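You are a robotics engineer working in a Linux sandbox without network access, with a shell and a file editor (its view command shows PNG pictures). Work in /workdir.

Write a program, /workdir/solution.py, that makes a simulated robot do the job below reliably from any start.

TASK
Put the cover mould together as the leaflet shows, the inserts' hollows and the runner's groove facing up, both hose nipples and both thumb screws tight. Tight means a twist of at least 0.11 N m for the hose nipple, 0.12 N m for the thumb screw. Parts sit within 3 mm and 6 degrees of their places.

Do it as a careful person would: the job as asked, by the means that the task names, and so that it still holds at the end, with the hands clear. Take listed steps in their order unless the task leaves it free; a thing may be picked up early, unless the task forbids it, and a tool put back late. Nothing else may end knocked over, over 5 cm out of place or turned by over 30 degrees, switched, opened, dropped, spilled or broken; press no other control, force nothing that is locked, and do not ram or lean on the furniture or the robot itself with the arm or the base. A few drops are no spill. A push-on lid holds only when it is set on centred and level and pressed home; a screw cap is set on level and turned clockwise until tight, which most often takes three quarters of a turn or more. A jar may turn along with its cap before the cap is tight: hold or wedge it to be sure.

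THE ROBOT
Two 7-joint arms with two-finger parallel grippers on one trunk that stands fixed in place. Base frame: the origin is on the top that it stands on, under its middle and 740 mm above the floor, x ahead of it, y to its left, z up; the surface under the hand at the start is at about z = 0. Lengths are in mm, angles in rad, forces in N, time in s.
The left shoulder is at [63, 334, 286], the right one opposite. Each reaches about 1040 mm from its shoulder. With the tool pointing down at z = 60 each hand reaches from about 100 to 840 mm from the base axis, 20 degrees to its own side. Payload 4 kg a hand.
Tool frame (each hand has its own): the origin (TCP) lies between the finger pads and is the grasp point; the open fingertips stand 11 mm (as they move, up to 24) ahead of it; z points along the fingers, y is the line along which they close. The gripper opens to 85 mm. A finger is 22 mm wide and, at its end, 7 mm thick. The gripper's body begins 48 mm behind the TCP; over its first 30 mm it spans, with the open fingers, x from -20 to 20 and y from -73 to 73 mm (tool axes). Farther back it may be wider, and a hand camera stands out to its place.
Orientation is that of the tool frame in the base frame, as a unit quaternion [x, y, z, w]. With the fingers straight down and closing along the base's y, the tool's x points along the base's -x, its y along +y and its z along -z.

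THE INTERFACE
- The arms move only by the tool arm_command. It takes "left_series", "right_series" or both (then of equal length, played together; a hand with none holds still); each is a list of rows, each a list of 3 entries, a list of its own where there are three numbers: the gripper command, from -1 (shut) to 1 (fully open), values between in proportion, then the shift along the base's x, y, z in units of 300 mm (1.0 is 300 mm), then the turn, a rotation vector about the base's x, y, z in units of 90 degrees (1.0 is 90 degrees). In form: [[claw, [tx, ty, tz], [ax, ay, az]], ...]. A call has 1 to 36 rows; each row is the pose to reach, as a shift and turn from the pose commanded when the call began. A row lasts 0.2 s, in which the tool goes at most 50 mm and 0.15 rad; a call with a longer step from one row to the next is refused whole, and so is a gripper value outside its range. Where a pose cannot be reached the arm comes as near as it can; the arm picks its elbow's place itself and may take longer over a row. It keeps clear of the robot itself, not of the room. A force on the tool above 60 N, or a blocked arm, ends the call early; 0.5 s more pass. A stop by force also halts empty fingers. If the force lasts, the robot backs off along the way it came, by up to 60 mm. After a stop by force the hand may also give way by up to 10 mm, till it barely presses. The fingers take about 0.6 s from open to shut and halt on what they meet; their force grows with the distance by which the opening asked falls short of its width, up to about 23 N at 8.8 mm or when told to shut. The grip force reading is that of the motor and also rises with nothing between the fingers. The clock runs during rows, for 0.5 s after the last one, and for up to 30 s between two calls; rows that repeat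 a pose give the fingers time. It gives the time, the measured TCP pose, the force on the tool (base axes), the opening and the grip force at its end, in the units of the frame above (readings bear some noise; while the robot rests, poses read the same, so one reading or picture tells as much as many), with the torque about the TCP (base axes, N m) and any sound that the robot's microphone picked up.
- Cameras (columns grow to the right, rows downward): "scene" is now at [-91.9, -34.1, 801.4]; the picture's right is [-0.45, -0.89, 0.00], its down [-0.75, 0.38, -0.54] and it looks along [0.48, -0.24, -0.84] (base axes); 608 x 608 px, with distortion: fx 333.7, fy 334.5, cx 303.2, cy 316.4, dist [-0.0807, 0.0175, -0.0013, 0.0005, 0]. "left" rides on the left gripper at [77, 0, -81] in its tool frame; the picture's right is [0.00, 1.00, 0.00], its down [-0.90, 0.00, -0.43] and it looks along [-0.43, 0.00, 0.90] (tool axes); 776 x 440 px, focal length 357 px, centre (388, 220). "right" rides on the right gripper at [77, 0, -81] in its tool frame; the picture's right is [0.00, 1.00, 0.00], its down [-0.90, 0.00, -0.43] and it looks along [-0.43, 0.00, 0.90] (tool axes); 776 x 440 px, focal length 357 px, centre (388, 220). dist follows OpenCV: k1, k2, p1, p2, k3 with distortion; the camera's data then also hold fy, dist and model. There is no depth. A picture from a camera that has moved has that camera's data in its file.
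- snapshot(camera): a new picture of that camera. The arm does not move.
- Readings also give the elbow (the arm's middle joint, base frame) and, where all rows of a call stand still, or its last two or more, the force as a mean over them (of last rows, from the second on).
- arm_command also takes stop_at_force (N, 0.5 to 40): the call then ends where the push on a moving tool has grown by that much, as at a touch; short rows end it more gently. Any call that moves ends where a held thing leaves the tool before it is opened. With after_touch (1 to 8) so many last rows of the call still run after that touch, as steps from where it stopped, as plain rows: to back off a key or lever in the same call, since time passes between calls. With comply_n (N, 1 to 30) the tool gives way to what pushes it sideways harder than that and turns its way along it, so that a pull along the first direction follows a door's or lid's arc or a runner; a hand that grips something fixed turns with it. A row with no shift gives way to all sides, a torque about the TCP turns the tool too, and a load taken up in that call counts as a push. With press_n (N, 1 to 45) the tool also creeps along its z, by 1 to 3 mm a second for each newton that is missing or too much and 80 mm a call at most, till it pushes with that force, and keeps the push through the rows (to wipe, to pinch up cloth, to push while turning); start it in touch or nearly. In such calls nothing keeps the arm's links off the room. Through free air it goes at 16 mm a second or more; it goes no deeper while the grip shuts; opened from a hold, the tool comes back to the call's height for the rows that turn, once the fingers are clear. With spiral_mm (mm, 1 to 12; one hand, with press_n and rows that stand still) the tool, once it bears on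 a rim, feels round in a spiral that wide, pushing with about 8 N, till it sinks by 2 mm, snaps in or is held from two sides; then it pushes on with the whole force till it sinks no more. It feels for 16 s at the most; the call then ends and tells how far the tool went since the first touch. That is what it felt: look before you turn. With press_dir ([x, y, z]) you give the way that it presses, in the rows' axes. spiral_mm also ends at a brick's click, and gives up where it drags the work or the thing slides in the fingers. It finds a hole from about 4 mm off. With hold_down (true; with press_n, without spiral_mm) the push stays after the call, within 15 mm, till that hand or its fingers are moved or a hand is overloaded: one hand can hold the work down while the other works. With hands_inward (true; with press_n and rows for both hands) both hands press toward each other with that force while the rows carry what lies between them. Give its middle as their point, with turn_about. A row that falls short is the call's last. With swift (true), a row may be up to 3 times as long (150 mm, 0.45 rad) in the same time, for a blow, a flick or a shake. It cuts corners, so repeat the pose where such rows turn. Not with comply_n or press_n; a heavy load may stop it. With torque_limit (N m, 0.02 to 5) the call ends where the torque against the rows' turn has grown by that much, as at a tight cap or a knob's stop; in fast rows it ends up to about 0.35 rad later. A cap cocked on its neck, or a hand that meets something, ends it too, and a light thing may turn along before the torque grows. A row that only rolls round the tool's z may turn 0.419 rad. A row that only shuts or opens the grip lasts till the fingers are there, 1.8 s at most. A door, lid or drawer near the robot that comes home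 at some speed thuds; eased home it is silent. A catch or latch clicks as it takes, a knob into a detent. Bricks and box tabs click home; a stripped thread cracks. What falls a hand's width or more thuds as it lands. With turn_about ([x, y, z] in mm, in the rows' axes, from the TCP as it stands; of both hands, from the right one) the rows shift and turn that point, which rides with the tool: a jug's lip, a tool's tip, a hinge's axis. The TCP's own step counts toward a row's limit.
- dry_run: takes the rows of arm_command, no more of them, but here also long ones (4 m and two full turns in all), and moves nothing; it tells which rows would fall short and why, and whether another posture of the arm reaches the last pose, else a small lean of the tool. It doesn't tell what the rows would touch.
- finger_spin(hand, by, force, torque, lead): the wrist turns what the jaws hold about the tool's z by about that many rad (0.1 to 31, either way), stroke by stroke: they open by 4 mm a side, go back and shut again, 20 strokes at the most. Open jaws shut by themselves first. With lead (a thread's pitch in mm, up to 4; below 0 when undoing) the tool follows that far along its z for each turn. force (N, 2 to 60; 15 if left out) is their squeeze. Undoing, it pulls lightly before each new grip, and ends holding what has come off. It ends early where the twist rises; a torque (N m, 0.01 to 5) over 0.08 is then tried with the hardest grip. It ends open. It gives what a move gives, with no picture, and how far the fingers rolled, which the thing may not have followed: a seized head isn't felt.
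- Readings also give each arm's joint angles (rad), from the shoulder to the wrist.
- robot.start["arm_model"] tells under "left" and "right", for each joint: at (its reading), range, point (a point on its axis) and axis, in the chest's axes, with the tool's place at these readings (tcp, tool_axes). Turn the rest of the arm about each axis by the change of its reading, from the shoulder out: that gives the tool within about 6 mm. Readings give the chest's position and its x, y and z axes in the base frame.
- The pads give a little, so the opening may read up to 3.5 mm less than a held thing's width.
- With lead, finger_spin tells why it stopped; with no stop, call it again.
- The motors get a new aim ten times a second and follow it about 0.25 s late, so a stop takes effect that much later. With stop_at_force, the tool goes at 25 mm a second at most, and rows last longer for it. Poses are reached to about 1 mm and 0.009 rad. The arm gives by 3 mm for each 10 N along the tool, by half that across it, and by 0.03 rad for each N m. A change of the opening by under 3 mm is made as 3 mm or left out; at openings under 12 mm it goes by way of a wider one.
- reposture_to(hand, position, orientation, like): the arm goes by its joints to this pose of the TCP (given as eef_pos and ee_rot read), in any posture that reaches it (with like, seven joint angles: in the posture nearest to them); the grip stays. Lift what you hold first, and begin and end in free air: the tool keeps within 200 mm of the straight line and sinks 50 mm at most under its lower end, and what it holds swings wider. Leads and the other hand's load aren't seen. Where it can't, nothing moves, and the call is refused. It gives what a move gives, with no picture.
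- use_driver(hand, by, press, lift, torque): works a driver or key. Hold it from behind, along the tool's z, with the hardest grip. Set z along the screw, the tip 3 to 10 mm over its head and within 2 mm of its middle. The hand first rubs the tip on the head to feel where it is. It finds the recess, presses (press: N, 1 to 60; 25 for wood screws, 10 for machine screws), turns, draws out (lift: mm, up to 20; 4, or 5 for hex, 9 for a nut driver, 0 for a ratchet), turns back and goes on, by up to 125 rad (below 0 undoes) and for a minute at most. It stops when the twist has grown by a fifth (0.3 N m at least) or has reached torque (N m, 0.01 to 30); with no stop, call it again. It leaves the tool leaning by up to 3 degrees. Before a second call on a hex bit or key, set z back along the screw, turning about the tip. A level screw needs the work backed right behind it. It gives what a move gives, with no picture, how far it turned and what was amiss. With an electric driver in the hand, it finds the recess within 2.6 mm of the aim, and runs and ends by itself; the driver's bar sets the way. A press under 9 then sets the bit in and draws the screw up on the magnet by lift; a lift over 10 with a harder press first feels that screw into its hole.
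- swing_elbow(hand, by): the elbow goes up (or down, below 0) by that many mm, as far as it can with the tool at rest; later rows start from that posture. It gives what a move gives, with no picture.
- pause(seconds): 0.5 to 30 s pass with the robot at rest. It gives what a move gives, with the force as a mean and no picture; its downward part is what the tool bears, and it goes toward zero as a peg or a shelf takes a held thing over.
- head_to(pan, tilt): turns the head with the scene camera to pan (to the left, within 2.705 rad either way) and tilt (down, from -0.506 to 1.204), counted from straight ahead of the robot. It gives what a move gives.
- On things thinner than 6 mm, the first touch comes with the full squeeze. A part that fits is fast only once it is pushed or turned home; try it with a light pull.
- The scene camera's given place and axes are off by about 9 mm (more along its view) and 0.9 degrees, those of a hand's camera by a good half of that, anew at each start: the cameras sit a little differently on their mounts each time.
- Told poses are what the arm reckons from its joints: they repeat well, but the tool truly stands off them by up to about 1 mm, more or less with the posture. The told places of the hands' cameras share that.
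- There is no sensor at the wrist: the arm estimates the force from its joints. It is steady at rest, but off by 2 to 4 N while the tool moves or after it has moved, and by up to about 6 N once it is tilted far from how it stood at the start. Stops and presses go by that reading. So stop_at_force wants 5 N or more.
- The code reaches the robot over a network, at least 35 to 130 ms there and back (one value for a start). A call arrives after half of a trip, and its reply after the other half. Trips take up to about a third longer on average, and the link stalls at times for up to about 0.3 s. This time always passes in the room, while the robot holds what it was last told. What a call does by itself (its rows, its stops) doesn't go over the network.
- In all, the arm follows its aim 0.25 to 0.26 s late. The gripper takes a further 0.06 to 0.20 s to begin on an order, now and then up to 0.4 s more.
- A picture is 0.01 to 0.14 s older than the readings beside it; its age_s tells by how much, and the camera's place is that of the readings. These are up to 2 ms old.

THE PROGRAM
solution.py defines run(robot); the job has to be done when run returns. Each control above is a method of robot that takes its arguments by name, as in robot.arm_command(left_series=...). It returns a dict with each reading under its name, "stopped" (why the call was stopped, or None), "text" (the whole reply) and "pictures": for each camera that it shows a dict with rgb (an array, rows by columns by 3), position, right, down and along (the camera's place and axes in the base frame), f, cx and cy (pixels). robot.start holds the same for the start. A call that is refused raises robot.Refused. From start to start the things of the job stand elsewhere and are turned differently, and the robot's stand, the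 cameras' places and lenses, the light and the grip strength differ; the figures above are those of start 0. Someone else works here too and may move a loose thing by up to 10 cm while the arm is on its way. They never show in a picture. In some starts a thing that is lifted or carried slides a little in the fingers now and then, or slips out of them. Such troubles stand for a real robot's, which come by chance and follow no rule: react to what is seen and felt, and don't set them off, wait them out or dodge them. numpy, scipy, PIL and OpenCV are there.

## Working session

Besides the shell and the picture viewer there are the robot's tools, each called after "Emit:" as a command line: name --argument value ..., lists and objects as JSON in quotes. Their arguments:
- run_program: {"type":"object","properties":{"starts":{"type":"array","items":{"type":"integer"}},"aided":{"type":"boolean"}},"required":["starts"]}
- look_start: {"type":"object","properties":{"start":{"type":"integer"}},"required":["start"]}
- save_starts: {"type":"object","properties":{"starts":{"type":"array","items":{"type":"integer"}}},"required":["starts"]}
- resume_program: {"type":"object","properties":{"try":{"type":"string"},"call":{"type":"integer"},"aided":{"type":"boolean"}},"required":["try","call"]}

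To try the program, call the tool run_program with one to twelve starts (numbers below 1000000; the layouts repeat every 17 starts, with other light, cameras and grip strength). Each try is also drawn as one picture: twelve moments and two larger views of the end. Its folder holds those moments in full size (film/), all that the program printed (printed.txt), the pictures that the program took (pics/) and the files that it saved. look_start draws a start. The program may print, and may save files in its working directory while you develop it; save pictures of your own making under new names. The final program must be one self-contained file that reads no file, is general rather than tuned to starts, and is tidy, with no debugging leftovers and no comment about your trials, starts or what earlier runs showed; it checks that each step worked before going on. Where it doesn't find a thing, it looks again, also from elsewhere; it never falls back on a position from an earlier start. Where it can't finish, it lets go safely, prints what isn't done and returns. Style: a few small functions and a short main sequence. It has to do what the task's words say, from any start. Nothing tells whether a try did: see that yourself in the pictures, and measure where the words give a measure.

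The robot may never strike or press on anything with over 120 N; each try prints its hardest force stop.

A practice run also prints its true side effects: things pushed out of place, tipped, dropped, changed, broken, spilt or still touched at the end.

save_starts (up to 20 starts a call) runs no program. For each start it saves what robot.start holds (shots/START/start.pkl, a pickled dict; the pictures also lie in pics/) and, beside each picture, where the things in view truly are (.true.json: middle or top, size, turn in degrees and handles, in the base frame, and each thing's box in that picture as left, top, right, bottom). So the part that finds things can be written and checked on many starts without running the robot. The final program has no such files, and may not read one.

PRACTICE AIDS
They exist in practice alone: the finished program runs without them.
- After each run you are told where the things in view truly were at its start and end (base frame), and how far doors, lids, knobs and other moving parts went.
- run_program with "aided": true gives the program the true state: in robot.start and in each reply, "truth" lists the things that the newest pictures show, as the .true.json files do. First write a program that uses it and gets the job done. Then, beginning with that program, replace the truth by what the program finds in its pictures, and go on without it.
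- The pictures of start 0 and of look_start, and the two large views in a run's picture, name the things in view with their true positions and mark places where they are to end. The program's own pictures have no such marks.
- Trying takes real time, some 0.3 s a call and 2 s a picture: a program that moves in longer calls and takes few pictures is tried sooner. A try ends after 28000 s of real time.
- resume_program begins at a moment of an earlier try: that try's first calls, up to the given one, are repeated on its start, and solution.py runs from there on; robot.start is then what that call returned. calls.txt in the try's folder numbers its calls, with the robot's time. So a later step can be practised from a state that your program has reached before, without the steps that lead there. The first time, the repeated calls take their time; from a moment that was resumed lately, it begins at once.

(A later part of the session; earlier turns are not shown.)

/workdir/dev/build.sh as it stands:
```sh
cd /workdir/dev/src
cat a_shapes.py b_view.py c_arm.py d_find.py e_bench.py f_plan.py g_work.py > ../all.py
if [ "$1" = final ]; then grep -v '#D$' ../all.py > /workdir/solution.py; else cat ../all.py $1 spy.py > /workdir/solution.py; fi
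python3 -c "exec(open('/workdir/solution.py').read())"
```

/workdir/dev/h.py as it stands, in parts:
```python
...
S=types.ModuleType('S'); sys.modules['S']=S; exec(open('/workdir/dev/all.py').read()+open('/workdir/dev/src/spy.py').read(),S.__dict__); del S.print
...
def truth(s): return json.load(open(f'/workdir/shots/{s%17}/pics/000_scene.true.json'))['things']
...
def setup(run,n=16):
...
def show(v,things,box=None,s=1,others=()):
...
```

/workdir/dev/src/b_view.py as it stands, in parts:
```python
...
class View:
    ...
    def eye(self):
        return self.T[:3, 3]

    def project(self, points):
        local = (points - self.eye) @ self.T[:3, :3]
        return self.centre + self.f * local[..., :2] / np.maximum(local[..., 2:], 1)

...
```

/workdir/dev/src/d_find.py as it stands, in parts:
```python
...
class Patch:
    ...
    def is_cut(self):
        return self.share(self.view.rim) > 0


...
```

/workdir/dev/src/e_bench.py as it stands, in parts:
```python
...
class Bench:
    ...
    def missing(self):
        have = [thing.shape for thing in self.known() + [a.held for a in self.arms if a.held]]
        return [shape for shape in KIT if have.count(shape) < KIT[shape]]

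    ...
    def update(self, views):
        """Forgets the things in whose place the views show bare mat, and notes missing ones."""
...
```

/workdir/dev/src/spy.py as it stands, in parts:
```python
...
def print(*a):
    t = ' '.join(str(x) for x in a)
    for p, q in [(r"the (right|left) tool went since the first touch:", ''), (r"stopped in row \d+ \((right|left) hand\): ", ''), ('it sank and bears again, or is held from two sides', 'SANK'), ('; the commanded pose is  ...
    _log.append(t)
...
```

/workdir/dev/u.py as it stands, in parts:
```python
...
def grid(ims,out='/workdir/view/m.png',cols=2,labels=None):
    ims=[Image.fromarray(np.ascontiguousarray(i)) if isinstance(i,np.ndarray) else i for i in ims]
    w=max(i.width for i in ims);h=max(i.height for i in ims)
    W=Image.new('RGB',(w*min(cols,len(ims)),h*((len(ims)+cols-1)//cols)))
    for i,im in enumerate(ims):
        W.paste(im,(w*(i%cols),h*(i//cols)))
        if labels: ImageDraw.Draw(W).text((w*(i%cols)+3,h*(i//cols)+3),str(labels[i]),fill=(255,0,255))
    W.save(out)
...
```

```bash
cd /workdir/dev; cat src/f_plan.py src/g_work.py; cat spy.py h.py t6.py v.py
```

```text
# ---------------------------------------------------------------- planning

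# The heights between which the fingers may hold each part so that it can still go home.
HOLDS = {RUNNER: (18, 30), INSERT: (18, 30), NIPPLE: (8, 19), PILLAR: (36, 57), PLATE: (8, 20),
         BUSH: (8, 18), SPRUE: (20, 29), RING: (0, 10), SCREW: (18, 30)}
HOVER = 48


@dataclass(eq=False)
class Grip:
    cost: float
    width: float
    T: np.ndarray  # the tool in the part's frame
    short: float  # how far the fingers keep the part from going home


@dataclass(eq=False)
class Move:
    arm: Arm
    part: Thing
    grip: Grip
    opening: float
    take: np.ndarray  # the turn about its own axis at which the part is taken
    goal: np.ndarray  # the part's pose at the end


def symmetries(shape):
    return [pose(yaw=a) for a in np.arange(0, 2 * PI, PI / 12 if shape.round else PI)]


def grips(shape):
    """The ways to hold a part, the simplest first. The hand leans about its closing line only."""
    low, high = HOLDS[shape]
    _, _, _, a, b, _, r = max((s for s in shape.solids if abs(s[2] - low - 3) < s[5]), key=lambda s: s[3])
    sides = [0] if shape.round else np.arange(0, PI, PI / 8 if r else PI / 2)
    leans = [(lean, 6 * (lean > 0.2), 0) for lean in (0, 0.1, 0.2, 0.3, 0.45, 0.6)]
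    leans += product((0.8, 1.0), (6, 3, 0, -3), (0, 3, 6))
    found = []
    for side, (lean, shift, short), s, flip in product(sides, leans, SIDES, (0, 1)):
        z = low + 1.2 + (11 - shift) * np.sin(lean) - short
        if high - z > 4.4 and (lean or s > 0):
            width = 2 * (a if side else b)
            middle = pose((0, 0, (low + high) / 2))
            T = middle @ pose(roll=PI * flip) @ inv(middle) @ pose((0, 0, z), side, PI + s * lean)
            cost = lean + short / 20 - (high - z) / 100 + width / 500 + flip
            found.append(Grip(cost, width, T @ pose((s * shift, 0, -fingertip(width))), short))
    return sorted(found, key=lambda grip: grip.cost)


def ways_to(arm, room, T, shape, grip, opening):
    """The turns of a part at T with which an arm can grip it: (cost, turn, posture)."""
    found, hand = [], hand_balls(opening)
    for twist in symmetries(shape):
        tool = T @ twist @ grip.T
        corners = placed(tool, [(11 * s, 0, fingertip(grip.width)) for s in SIDES])
        if tool[2, 2] < -0.5 and abs(tool[2, 1]) < 0.2 and corners[:, 2].min() > 0.7:
            way = arm.reach(room, [raised(tool, HOVER), tool], hand)
            if way:
                near = max(0, 15 - room.spare(placed_balls(tool, hand[hand[:, 3] > 10])))
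                found.append((0.1 * near + abs(way[1][2]) + 0.1 * way[1][6] ** 2, twist, way[1]))
    return found


def plan(bench, parts, goal):
    """The simplest move that takes one of some like parts to goal, or None."""
    shape, best, least = parts[0].shape, None, np.inf
    rooms = {(arm, part): bench.room(arm, part) for arm in bench.arms for part in parts}
    for grip, ((arm, part), room) in product(grips(shape), rooms.items()):
        fixed = 10 * grip.cost + 3.5 * (arm is not bench.active)
        if fixed >= least:
            continue
        for gap in (14, 7):
            opening = min(grip.width + gap, 85)
            takes = ways_to(arm, room, part.T, shape, grip, opening)
            if takes:
                break
        puts = takes and ways_to(arm, room, raised(goal, grip.short), shape, grip, grip.width + 8)
        for (a, take, p), (b, put, q) in product(takes, puts):
            eye = goal @ put @ grip.T @ MOUNT
            cost = (fixed + a + b + (gap < 10) + apart(eye, bench.base.T) / 80
                    + 0.15 * (np.abs(p - q).max() + np.abs(p - arm.q).max()))
            if cost < least:
                best, least = Move(arm, part, grip, opening, take, goal @ put), cost
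    return best


# ---------------------------------------------------------------- handling

@dataclass(eq=False)
class Seat:
    shape: Shape
    host: Shape  # what its place is measured from
    spot: np.ndarray  # the part's pose in the host's frame
    depth: float  # how far above its place the part meets the first rim
    twist: float = 0.0  # N m with which it is tightened


SEATS = (
    [Seat(RUNNER, BASE, pose((0, 0, 12)), 18)]
    + [Seat(INSERT, BASE, pose((*p, 12)), 18) for p in POCKETS]
    + [Seat(NIPPLE, BASE, pose((*p, 22)), 8, 0.16) for p in PORTS]
    + [Seat(PILLAR, BASE, pose((*p, 12)), 18) for p in CORNERS]
    + [Seat(PLATE, BASE, pose((0, 0, 42)), 30)]
    + [Seat(BUSH, BASE, pose((*p, 42)), 30) for p in CORNERS]
    + [Seat(SPRUE, PLATE, pose(), 20), Seat(RING, PLATE, pose((0, 0, 20)), 10)]
    + [Seat(SCREW, RING, pose((*p, -8)), 18, 0.17) for p in TAPS])


def host_of(bench, seat):
    return next(thing for thing in bench.mould if thing.shape is seat.host)


def take(bench, move):
    """Picks a part up, after a last look at it."""
    arm, part, grip = move.arm, move.part, move.grip
    arm.opening = move.opening
    tool = part.T @ move.take @ grip.T
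    if not arm.travel(bench.room(arm), raised(tool, HOVER), tool):
        raise Trouble(f"the {arm.name} arm has no clear way to the {part.shape.name}")
    view = arm.view()
    seen = best_fit([part], [view], bench.known(part), 8)
    print('  pre', d6(part.T, seen.T), round(seen.score, 2))  #D
    if seen.score < 0.35:
        bench.loose.remove(part)
        bench.notice(bench.look(part.middle, 300))
        raise Trouble(f"the {part.shape.name} is no longer where it was")
    part.T = seen.T @ move.take
    tool = part.T @ grip.T
    arm.check(arm.rows(line(arm.aim, tool, 10) + [tool], stop_at_force=8), tool)
    arm.grip(0)
    if abs(arm.width - grip.width) > 3:
        raise Trouble(f"the grip on the {part.shape.name} reads {arm.width:.0f} mm")
    held = inv(grip.T)
    held[[0, 2], 3] = (inv(arm.T) @ part.T)[[0, 2], 3]
    arm.held = Thing(part.shape, held)
    bench.loose.remove(part)
    inhand(arm, arm.view(), bench.known())  #D
    arm.glide(line(arm.aim, raised(arm.aim, HOVER), 20))


def aim_at(bench, arm, seat, twist):
    """The tool's pose with the held part home, from one picture of both the part and its host."""
    view, host = arm.view(), host_of(bench, seat)
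    inhand(arm, view, [])  #D
    part = fit(Thing(seat.shape, view.tool @ arm.held.T), [view], [], frame=view.tool)
    seen = fit(host, [view], bench.known(host) + [part])
    print('  host', d6(host.T, seen.T), round(seen.score, 2), round(seen.evidence))  #D
    T = seen.T if seen.score > 0.4 else host.T
    return T @ twist @ inv(part.T) @ view.tool


def push_home(arm, home):
    for options in ({}, {"spiral_mm": 2.5}, {"spiral_mm": 2.5}):
        gap = arm.T[2, 3] - home[2, 3]
        rows = [arm.aim] * int(6 + gap / 1.5)
        arm.rows(rows, press_n=15 if options else 8, press_dir=[0, 0, -1], **options)
        print('  pressed', options, step_between(home, arm.T) * [1, 1, 1, 57, 57, 57], arm.force, arm.width)  #D
        if arm.T[2, 3] - home[2, 3] < 1:
            return True
    return False


def put(bench, move, seat):
    arm, host = move.arm, host_of(bench, seat)
    twist = inv(host.T) @ move.goal
    home = move.goal @ inv(arm.held.T)
    if not arm.travel(bench.room(arm), raised(home, seat.depth + 9), home):
        raise Trouble("no clear way")
    if abs(arm.width - move.grip.width) > 3:
        arm.held = None
        raise Trouble(f"the {seat.shape.name} slipped out")
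    for attempt in range(2):
        home = aim_at(bench, arm, seat, twist)
        above = raised(home, seat.depth + 2)
        arm.glide(line(arm.aim, above, 5) + [above])
        print('  above', step_between(above, arm.T) * [1, 1, 1, 57, 57, 57])  #D
        if push_home(arm, raised(home, 5 if seat.twist else 0)):
            break
        arm.glide(line(arm.aim, raised(home, seat.depth + 9), 5))
    if seat.twist:
        tighten(bench, arm, move, seat, home)
    arm.grip(move.grip.width + 8)
    arm.held = None
    arm.glide(line(arm.aim, raised(arm.aim, HOVER), 20))
    part = Thing(seat.shape, move.goal)
    seen = fit(part, [arm.view()], bench.known())
    print('  seat', d6(part.T, seen.T), round(seen.score, 2), TRUE(seat.shape, move.goal))  #D
    bench.mould.append(seen if seat.shape in (PLATE, RING) else part)


def fill(bench, seat):
    for attempt in range(4):
        try:
            if not any(t.shape is seat.shape for t in bench.loose):
                bench.survey()
            parts = [t for t in bench.loose if t.shape is seat.shape]
            move = parts and plan(bench, parts, host_of(bench, seat).T @ seat.spot)
            if not move:
                raise Trouble("no plan")
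            print('==', seat.shape.name, move.arm.name, move.part.middle, 'lean %.2f' % np.arccos(-move.grip.T[2, 2]), 'w', move.grip.width, '#', SPY.n)  #D
            bench.use(move.arm)
            if not move.arm.camera.calibrated:
                bench.calibrate(move.arm)
            take(bench, move)
            return put(bench, move, seat)
        except Trouble as trouble:
            print("TROUBLE", trouble)
            arm = bench.active
            arm.grip(arm.width + 10)
            arm.held = None
            arm.glide(line(arm.aim, raised(arm.aim, HOVER), 20))


def run(robot):
    bench = Bench(robot)
    bench.find_mould()
    bench.calibrate(bench.arms[0])
    bench.survey()
    print('missing', [s.name for s in bench.missing()], [w.T[:2, 3] - bench.base.T[:2, 3] for w in bench.bounds])  #D
    for seat in SEATS:
        fill(bench, seat)
"""offline harness: loads the dev build"""
import sys,types,json,time,numpy as np
from fake import Fake
from u import *
S=types.ModuleType('S'); sys.modules['S']=S; exec(open('/workdir/dev/all.py').read()+open('/workdir/dev/src/spy.py').read(),S.__dict__); del S.print
globals().update({k:v for k,v in S.__dict__.items() if k[0]!='_'})
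S.SPY=types.SimpleNamespace(truth=[],n=0)
def truth(s): return json.load(open(f'/workdir/shots/{s%17}/pics/000_scene.true.json'))['things']
def baseof(s):
    pil=[t['centre'] for t in truth(s) if t['name']=='guide pillar'][0]; return Thing(BASE,pose((pil[0]-10,pil[1]+193,0)))
def setup(run,n=16):
    s=int(run.split('start')[1]); P=load(run); b=Bench(Fake(s%17,S)); cams={a.name:a.camera for a in b.arms}
    def mk(p):
        if 'rgb' not in p: p['rgb']=cv2.imdecode(p['png'],1)
        v=View(p,p['tp'],p['w'],cams[p['hand']]); v.n=p.get('n'); v.truth=p.get('truth'); return v
    V=[mk(p) for p in P[:n]]
    base=fit(baseof(s),[v for v in V if v.camera is cams['right']],[],reaches=(14,10,8,6,4,3,2,2,1.5),camera=cams['right'])
    b.mould=[base]; b.bounds=find_bounds(V,[base])
    return b,V,lambda n:mk(next(p for p in P if p['n']>=n))
def show(v,things,box=None,s=1,others=()):
    im=v.rgb.clip(0,255).astype('u1')
    if box is not None: im=zoom(im,*box,s)
    for t in things:
        u=v.edges_of(t,[o for o in others if o is not t])[1]
        if box is not None: u=(u-box[:2]+box[2])*s+(s-1)/2
        for a in u: cv2.circle(im,tuple(int(round(k*16)) for k in a),8,(255,0,255),-1,cv2.LINE_AA,4)
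    return im
from h import *
S.DBG=lambda *a:0
for run in sys.argv[1:]:
    b,V,_=setup(run); t=time.time(); b.update(V[-9:])
    print(run,[s.name for s in b.missing()],'low',[(t.shape.name,round(float(t.score),2)) for t in b.loose if t.score<.45 or not t.upright],'off',[(x['name'],x['centre']) for x in truth(int(run.split('start')[1])) if not any(t.shape.name==x['name'] and norm(t.middle-x['centre'])<4 for t in b.known())],round(time.time()-t))
# v.py run n1 n2 ... : montage of the pictures taken at (or just after) these call numbers
import sys
from u import *
S=loadp(sys.argv[1]); ns=[int(a) for a in sys.argv[2:]]
P=[next((p for p in S if p['n']>=n),S[-1]) for n in ns]; k=1 if len(P)<=4 else .66
grid([cv2.resize(p['rgb'],None,fx=k,fy=k,interpolation=cv2.INTER_AREA) for p in P],cols=2 if len(P)<=4 else 3,labels=[(p['n'],p['tp'].round().tolist()) for p in P])cat: spy.py: No such file or directory
```

```bash
cd /workdir/dev; cat src/spy.py src/x2.py u.py fake.py k4.py; ls /workdir /workdir/runs /workdir/shots
```

```text
# ---- dev only
import pickle, time, traceback
np.set_printoptions(precision=2, suppress=True, linewidth=170)
import builtins, re
_log = []
def print(*a):
    t = ' '.join(str(x) for x in a)
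    for p, q in [(r"the (right|left) tool went since the first touch:", ''), (r"stopped in row \d+ \((right|left) hand\): ", ''), ('it sank and bears again, or is held from two sides', 'SANK'), ('; the commanded pose is now the measured one', ''), (r", 'press_dir': \[0, 0, -1\]", ''), (r'(?<=\S) +', ' '), (r'-?\b0\.(?=[ \]])', '0'), ('array', '')]: t = re.sub(p, q, t)
    _log.append(t)
def d6(a, b): return step_between(pose(), inv(a) @ b) * [1, 1, 1, 57.3, 57.3, 57.3]
def DBG(g, f):
    f = sorted(f, key=lambda t: -t.score)
    if f and (.25 < f[0].score < .5 or f[0].score > .3 and not f[0].upright): print('   ?', g[0].spot[:2].round(), int(g[0].area), len(g), [(t.shape.name + ('' if t.upright else '*'), round(float(t.score), 2)) for t in f[:3]])
def TRUE(shape, T): return [(t['centre'], t['yaw'], t['tilt']) for t in SPY.truth or [] if t['name'] == shape.name and norm(T[:2, 3] - t['centre'][:2]) < 18]
def inhand(arm, view, others):
    h = Thing(arm.held.shape, view.tool @ arm.held.T); out = []
    for free in ((X, Y, YAW), (X, Y, Z, PITCH)):
        g = fit(h, [view], others, free=free, frame=view.tool); d = step_between(arm.held.T @ pose(h.shape.middle), inv(view.tool) @ g.T @ pose(h.shape.middle)) * [1, 1, 1, 57.3, 57.3, 57.3]; out += [d[list(free)], round(g.score, 2)]
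    print('  hand', *out, 'w', arm.width, [(placed(inv(view.tool), c) - placed(arm.held.T, h.shape.middle), t) for c, y, t in TRUE(h.shape, h.T)])
class Spy:
    def __init__(s, r): s.r = r; s.start = r.start; s.Refused = r.Refused; s.t = 0; s.n = 0; s.last = dict(r.start); s.shots = []
    def __getattr__(s, n):
        def f(**k):
            r = getattr(s.r, n)(**k); s.n += 1
            if n == 'snapshot':
                h = k['camera']; p = dict(r['pictures'][h], tp=np.array(s.last[h + '_eef_pos']), w=s.last[h + '_gripper_width'], hand=h, n=s.n, truth=r.get('truth'))
                p['png'] = cv2.imencode('.png', p.pop('rgb'))[1]; s.shots.append(p); s.truth = r.get('truth')
            if 't' in r and n != 'snapshot':
                s.last.update(r)
                extra = [l for l in r['text'].split('\n') if not l.startswith(('t:', 'left_', 'right_', 'chest', 'head', 'truth', 'right joints', 'left joints'))]
                if extra or r['stopped']: print('   #%d' % s.n, n, {a: b for a, b in k.items() if 'series' not in a and a not in ('like','position','orientation')}, '%.1fs' % (r['t'] - s.t), extra)
                s.t = r['t']
            return r
        return f
_run = run
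def run(robot):
    global SPY
    SPY = Spy(robot)
    try:
        _run(SPY)
    except Exception:
        print(traceback.format_exc()); builtins.print(traceback.format_exc()[-600:])
    print('robot time', SPY.t, 'calls', SPY.n, 'pictures', len(SPY.shots), 'cpu', round(time.process_time()))
    open('log.txt', 'w').write('\n'.join(_log) + '\n')
    pickle.dump(SPY.shots, open('shots.pkl', 'wb'))

def rest(arm):
    r=arm.robot.pause(seconds=0.6); arm.read(r); return arm.torque[2], arm.force
def spin(arm,by,**o):
    n=int(abs(by)/o.pop('step',.3))+1
    P=[arm.aim@pose(yaw=by*(i+1)/n) for i in range(n)]
    claw=arm.opening/42.5-1
    rows=[[claw,[0,0,0],(arm.aim[:3,2]*by*(i+1)/n*2/PI).tolist()] for i in range(n)]
    return arm.call('arm_command',P[-1],**{arm.name+'_series':rows},**o)
CNT=[0]
def tighten(bench, arm, move, seat, home):
    CNT[0]+=1; w=move.grip.width
    if CNT[0]%2==0:
        for k in range(4):
            reply = arm.call("finger_spin", arm.aim, hand=arm.name, by=31, force=15, torque=seat.twist, lead=1.25)
            arm.view(); print('  spun', step_between(home, arm.T)[:3], arm.force, arm.torque, arm.width, TRUE(seat.shape, move.goal))
            if reply['stopped']: break
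    for k in range(12 if CNT[0]%2 else 3):
        arm.grip(w+8); spin(arm,-2.0-arm.q[6]*SG); t0,f0=rest(arm)
        arm.grip(0); t1,f1=rest(arm); q0=arm.q[6]; h0=heading(arm.T)
        r=spin(arm,4,step=.2,press_n=4,**({'torque_limit':.2} if k<9 else {})); t2,f2=rest(arm); w2=arm.width; d=step_between(home,arm.T)[:3]
        arm.grip(w+8); t3,f3=rest(arm); arm.view()
        print('  stroke',k,'q7',q0,arm.q[6],'turned %.0f'%np.degrees((h0-heading(arm.T))%(2*PI)),'tz',t0,t1,t2,t3,'F',f2-f3,'w',w2,d,TRUE(seat.shape,move.goal))
SG=1
def run(robot):
    global SG
    bench = Bench(robot); R=bench.arms[0]
    SG=np.sign(R.links.forward(R.q)[2][6]@R.T[:3,2]); print('SG',SG)
    bench.find_mould(); bench.calibrate(R); bench.survey()
    print('missing', [s.name for s in bench.missing()])
    p=[t for t in bench.loose if t.shape is PLATE][0]; bench.loose.remove(p); bench.mould.append(p)
    for seat in SEATS:
        if seat.shape in (NIPPLE,SPRUE,RING,SCREW): fill(bench, seat)
import pickle, numpy as np, cv2
from PIL import Image, ImageDraw
def load(run): return pickle.load(open(f'/workdir/runs/{run}/shots.pkl','rb'))
def grid(ims,out='/workdir/view/m.png',cols=2,labels=None):
    ims=[Image.fromarray(np.ascontiguousarray(i)) if isinstance(i,np.ndarray) else i for i in ims]
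    w=max(i.width for i in ims);h=max(i.height for i in ims)
    W=Image.new('RGB',(w*min(cols,len(ims)),h*((len(ims)+cols-1)//cols)))
    for i,im in enumerate(ims):
        W.paste(im,(w*(i%cols),h*(i//cols)))
        if labels: ImageDraw.Draw(W).text((w*(i%cols)+3,h*(i//cols)+3),str(labels[i]),fill=(255,0,255))
    W.save(out)
def proj(p,X):
    d=np.asarray(X,float)-p['position']; z=d@p['along']
    return np.stack([p['cx']+p['f']*(d@p['right'])/z,p['cy']+p['f']*(d@p['down'])/z],-1)
def back(p,u,v,z):
    d=p['along']+(u-p['cx'])/p['f']*p['right']+(v-p['cy'])/p['f']*p['down']
    return p['position']+d*(z-p['position'][2])/d[2]
def zoom(img,u,v,r,s):
    M=np.array([[s,0,(r-u)*s+(s-1)/2],[0,s,(r-v)*s+(s-1)/2]],float)
    return cv2.warpAffine(img,M,(int(2*r*s),int(2*r*s)),flags=cv2.INTER_CUBIC)
def loadp(run):
    S=load(run)
    for p in S: p['rgb']=cv2.imdecode(p['png'],1)
    return S
"""kinematic stand-in for the robot, for planner checks"""
import pickle, json, numpy as np
from scipy.spatial.transform import Rotation as Rot
class Fake:
    class Refused(Exception): pass
    def __init__(s,n,S):
        s.S=S; s.start=pickle.load(open(f'/workdir/shots/{n}/start.pkl','rb')); s.start['truth']=json.load(open(f'/workdir/shots/{n}/pics/000_scene.true.json'))['things']
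        s.st=dict(s.start); s.L={h:S.Links(s.start['arm_model'][h],s.start['chest position']) for h in('left','right')}; s.q={h:np.array(s.start[h+'_joint angles']) for h in s.L}
        for h in s.L: s.upd(h)
        s.start.update(s.st); s.nrep=0
    def upd(s,h):
        T=s.L[h].forward(s.q[h])[0]; s.st.update({h+'_eef_pos':T[:3,3],h+'_ee_rot':Rot.from_matrix(T[:3,:3]).as_quat(),h+'_joint angles':s.q[h].round(3),'text':'t:'}); return dict(s.st)
    def arm_command(s,left_series=None,right_series=None,**k):
        h='left' if left_series else 'right'; rows=left_series or right_series; assert len(rows)<=36
        d=np.diff([[0]*6]+[list(np.array(r[1])*300)+list(np.array(r[2])*np.pi/2) for r in rows],axis=0)
        T=s.L[h].forward(s.q[h])[0]; P=[s.S.stepped(T,np.r_[np.array(r[1])*300,np.array(r[2])*np.pi/2]) for r in rows]
        for a,b in zip([T]+P,P):
            d=s.S.step_between(a,b); assert np.linalg.norm(d[:3])<=50 and np.linalg.norm(d[3:])<=.15,d
        al=s.L[h].allows; s.L[h].allows=lambda q:al(q,0)
        s.q[h]=s.L[h].follow(s.q[h],P+P[-1:])[-1]; s.L[h].allows=al; s.st['t']+=.2*len(rows)+.5; s.st[h+'_gripper_width']=(rows[-1][0]+1)*42.5; return s.upd(h)
    def reposture_to(s,hand,position,orientation,like):
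        T=s.S.pose(position); T[:3,:3]=Rot.from_quat(orientation).as_matrix(); q=s.L[hand].follow(np.array(like),[T,T])[-1]
        s.st['t']+=.5+abs(q-s.q[hand]).max()/.37; s.q[hand]=q; s.nrep+=1; return s.upd(hand)
    def snapshot(s,camera): return dict(pictures=s.start['pictures'])
import sys,types,numpy as np
from fake import Fake
S=types.ModuleType('S'); sys.modules['S']=S; exec(open('/workdir/solution.py').read(),S.__dict__); globals().update({k:v for k,v in S.__dict__.items() if k[0]!='_'})
r=Fake(12,S); b=Bench(r); B=pose((300,-220,0)); b.mould=[Thing(BASE,B)]
b.bounds=[Thing(LEAFLET,B@pose((244,0,0),pitch=-LEAFLET_SLOPE)),Thing(WALL,B@pose((0,-416,0),yaw=-PI/2)),Thing(WALL,B@pose((436,0,0)))]
R,L=b.arms
print(R.links.limits.T,R.links.lengths)
b.look(np.array([300,300,0]),520,[L],0); b.look(np.array([300,-250,0]),520,[R],0); print(L.q,L.T[:3,3])
for x, y, distance, yaw, pitch in [(0, 0, 330, 0, .44), (0, 80, 240, 1.6, 0.22),(0, -80, 190, -1.6, 0), (50, 0, 170, -0.3, 0),(0, -60, 170, 1.9, 0)]:
    print(b.look(placed(B,(x,y,30)),distance,[R],yaw,pitch),R.T[:3,3]-B[:3,3],R.q)
import t1
V,c=t1.views('007_start12')
for n in (1,2,3,6,9): print([w.T[:2,3] for w in find_bounds(V[:n])])
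/workdir:
dev
pics
runs
shots
solution.py
start0
view

/workdir/runs:
002_start7
003_start7
004_start7
005_start0
005_start1
005_start16
005_start2
005_start3
005_start4
005_start5
005_start8
005_start9
006_start0
006_start7
007_start0
007_start10
007_start12
007_start7
008_start10
008_start7

/workdir/shots:
0
1
10
11
12
13
14
15
16
2
3
4
5
6
7
8
9
```

View /workdir/start0/pics/000_scene.png

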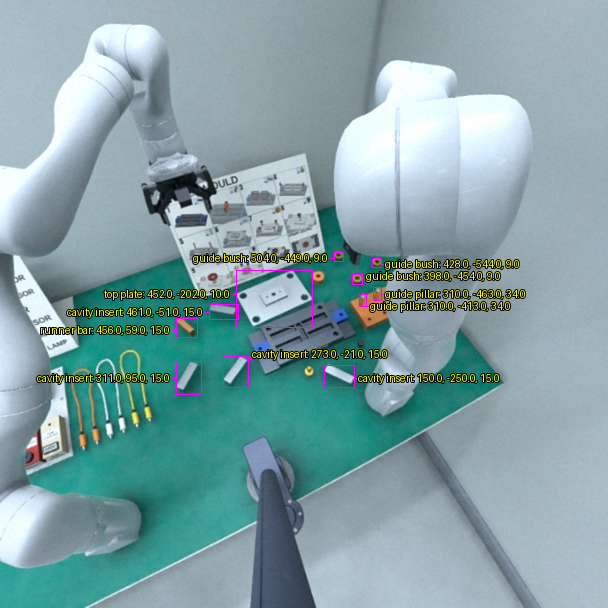

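```bash
cd /workdir/dev; sh build.sh; python3 - <<'E'
from h import *
b,V,_=setup('008_start10')
grid([cv2.resize(v.rgb.clip(0,255).astype('u1'),None,fx=.66,fy=.66,interpolation=cv2.INTER_AREA) for v in V[-9:]],cols=3)
E
(python3 t6.py 008_start7 008_start10 & python3 t6.py 007_start0 007_start12; wait); cat /workdir/runs/007_start12/log.txt | cut -c1-220 | head -90
```

```text
008_start7 [] low [('stand', 0.43), ('cavity insert', 0.72)] off [('cavity insert', [189.0, 373.0, 15.0])] 29
008_start10 [] low [('cavity insert', 0.46)] off [('cavity insert', [414.0, 356.0, 15.0])] 33
007_start0 [] low [('stand', 0.41), ('hose nipple', 0.42), ('cavity insert', 0.51)] off [('cavity insert', [273.0, -21.0, 15.0]), ('cavity insert', [150.0, -250.0, 15.0])] 41
007_start12 ['top plate'] low [('thumb screw', 0.34)] off [('top plate', [460.0, -190.0, 10.0])] 27cat: /workdir/runs/007_start12/log.txt: No such file or directory
```

View /workdir/view/m.png

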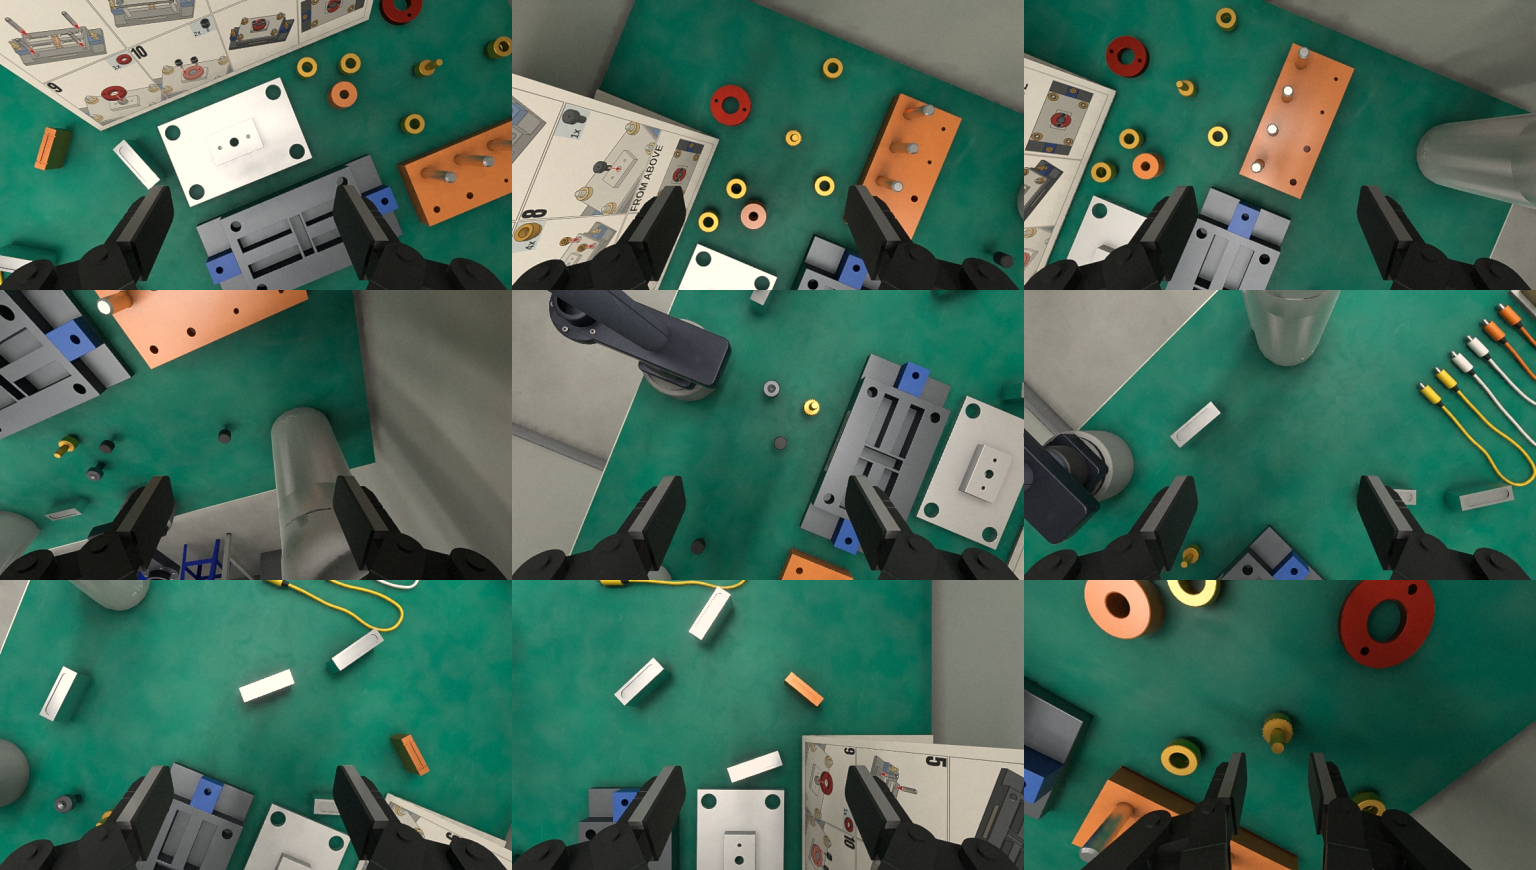

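```bash
cd /workdir/dev; cat > t7.py <<'E'
from h import *
S.DBG=lambda *a:0
ims=[];labs=[]
for run in sys.argv[1:]:
    b,V,_=setup(run); V=[v for v in V[6:] if v.eye[2]>200][-9:]
    tr=truth(int(run.split('start')[1]))
    oi=S.identify
    def ident(group,shapes,others):
        t=oi(group,shapes,others)
        if t and (not t.upright or t.score<.45):
            v=group[0].view; u=v.project(t.middle); ims.append(show(v,[t],np.array([*u,64]),2,others)); labs.append(f'{run[4:]} {t.shape.name} {t.score:.2f} {t.evidence:.0f} n{len(group)} cut{int(group[0].is_cut())} up{int(t.upright)}')
        return t
    S.identify=ident; b.update(V); S.identify=oi
    print(run,len(V),[s.name for s in b.missing()])
grid(ims[:18],cols=6,labels=labs)
E
python3 t7.py 008_start7 008_start10 007_start0 007_start12
```

```text
008_start7 9 []
008_start10 9 []
007_start0 9 []
007_start12 7 ['top plate', 'stand']
```

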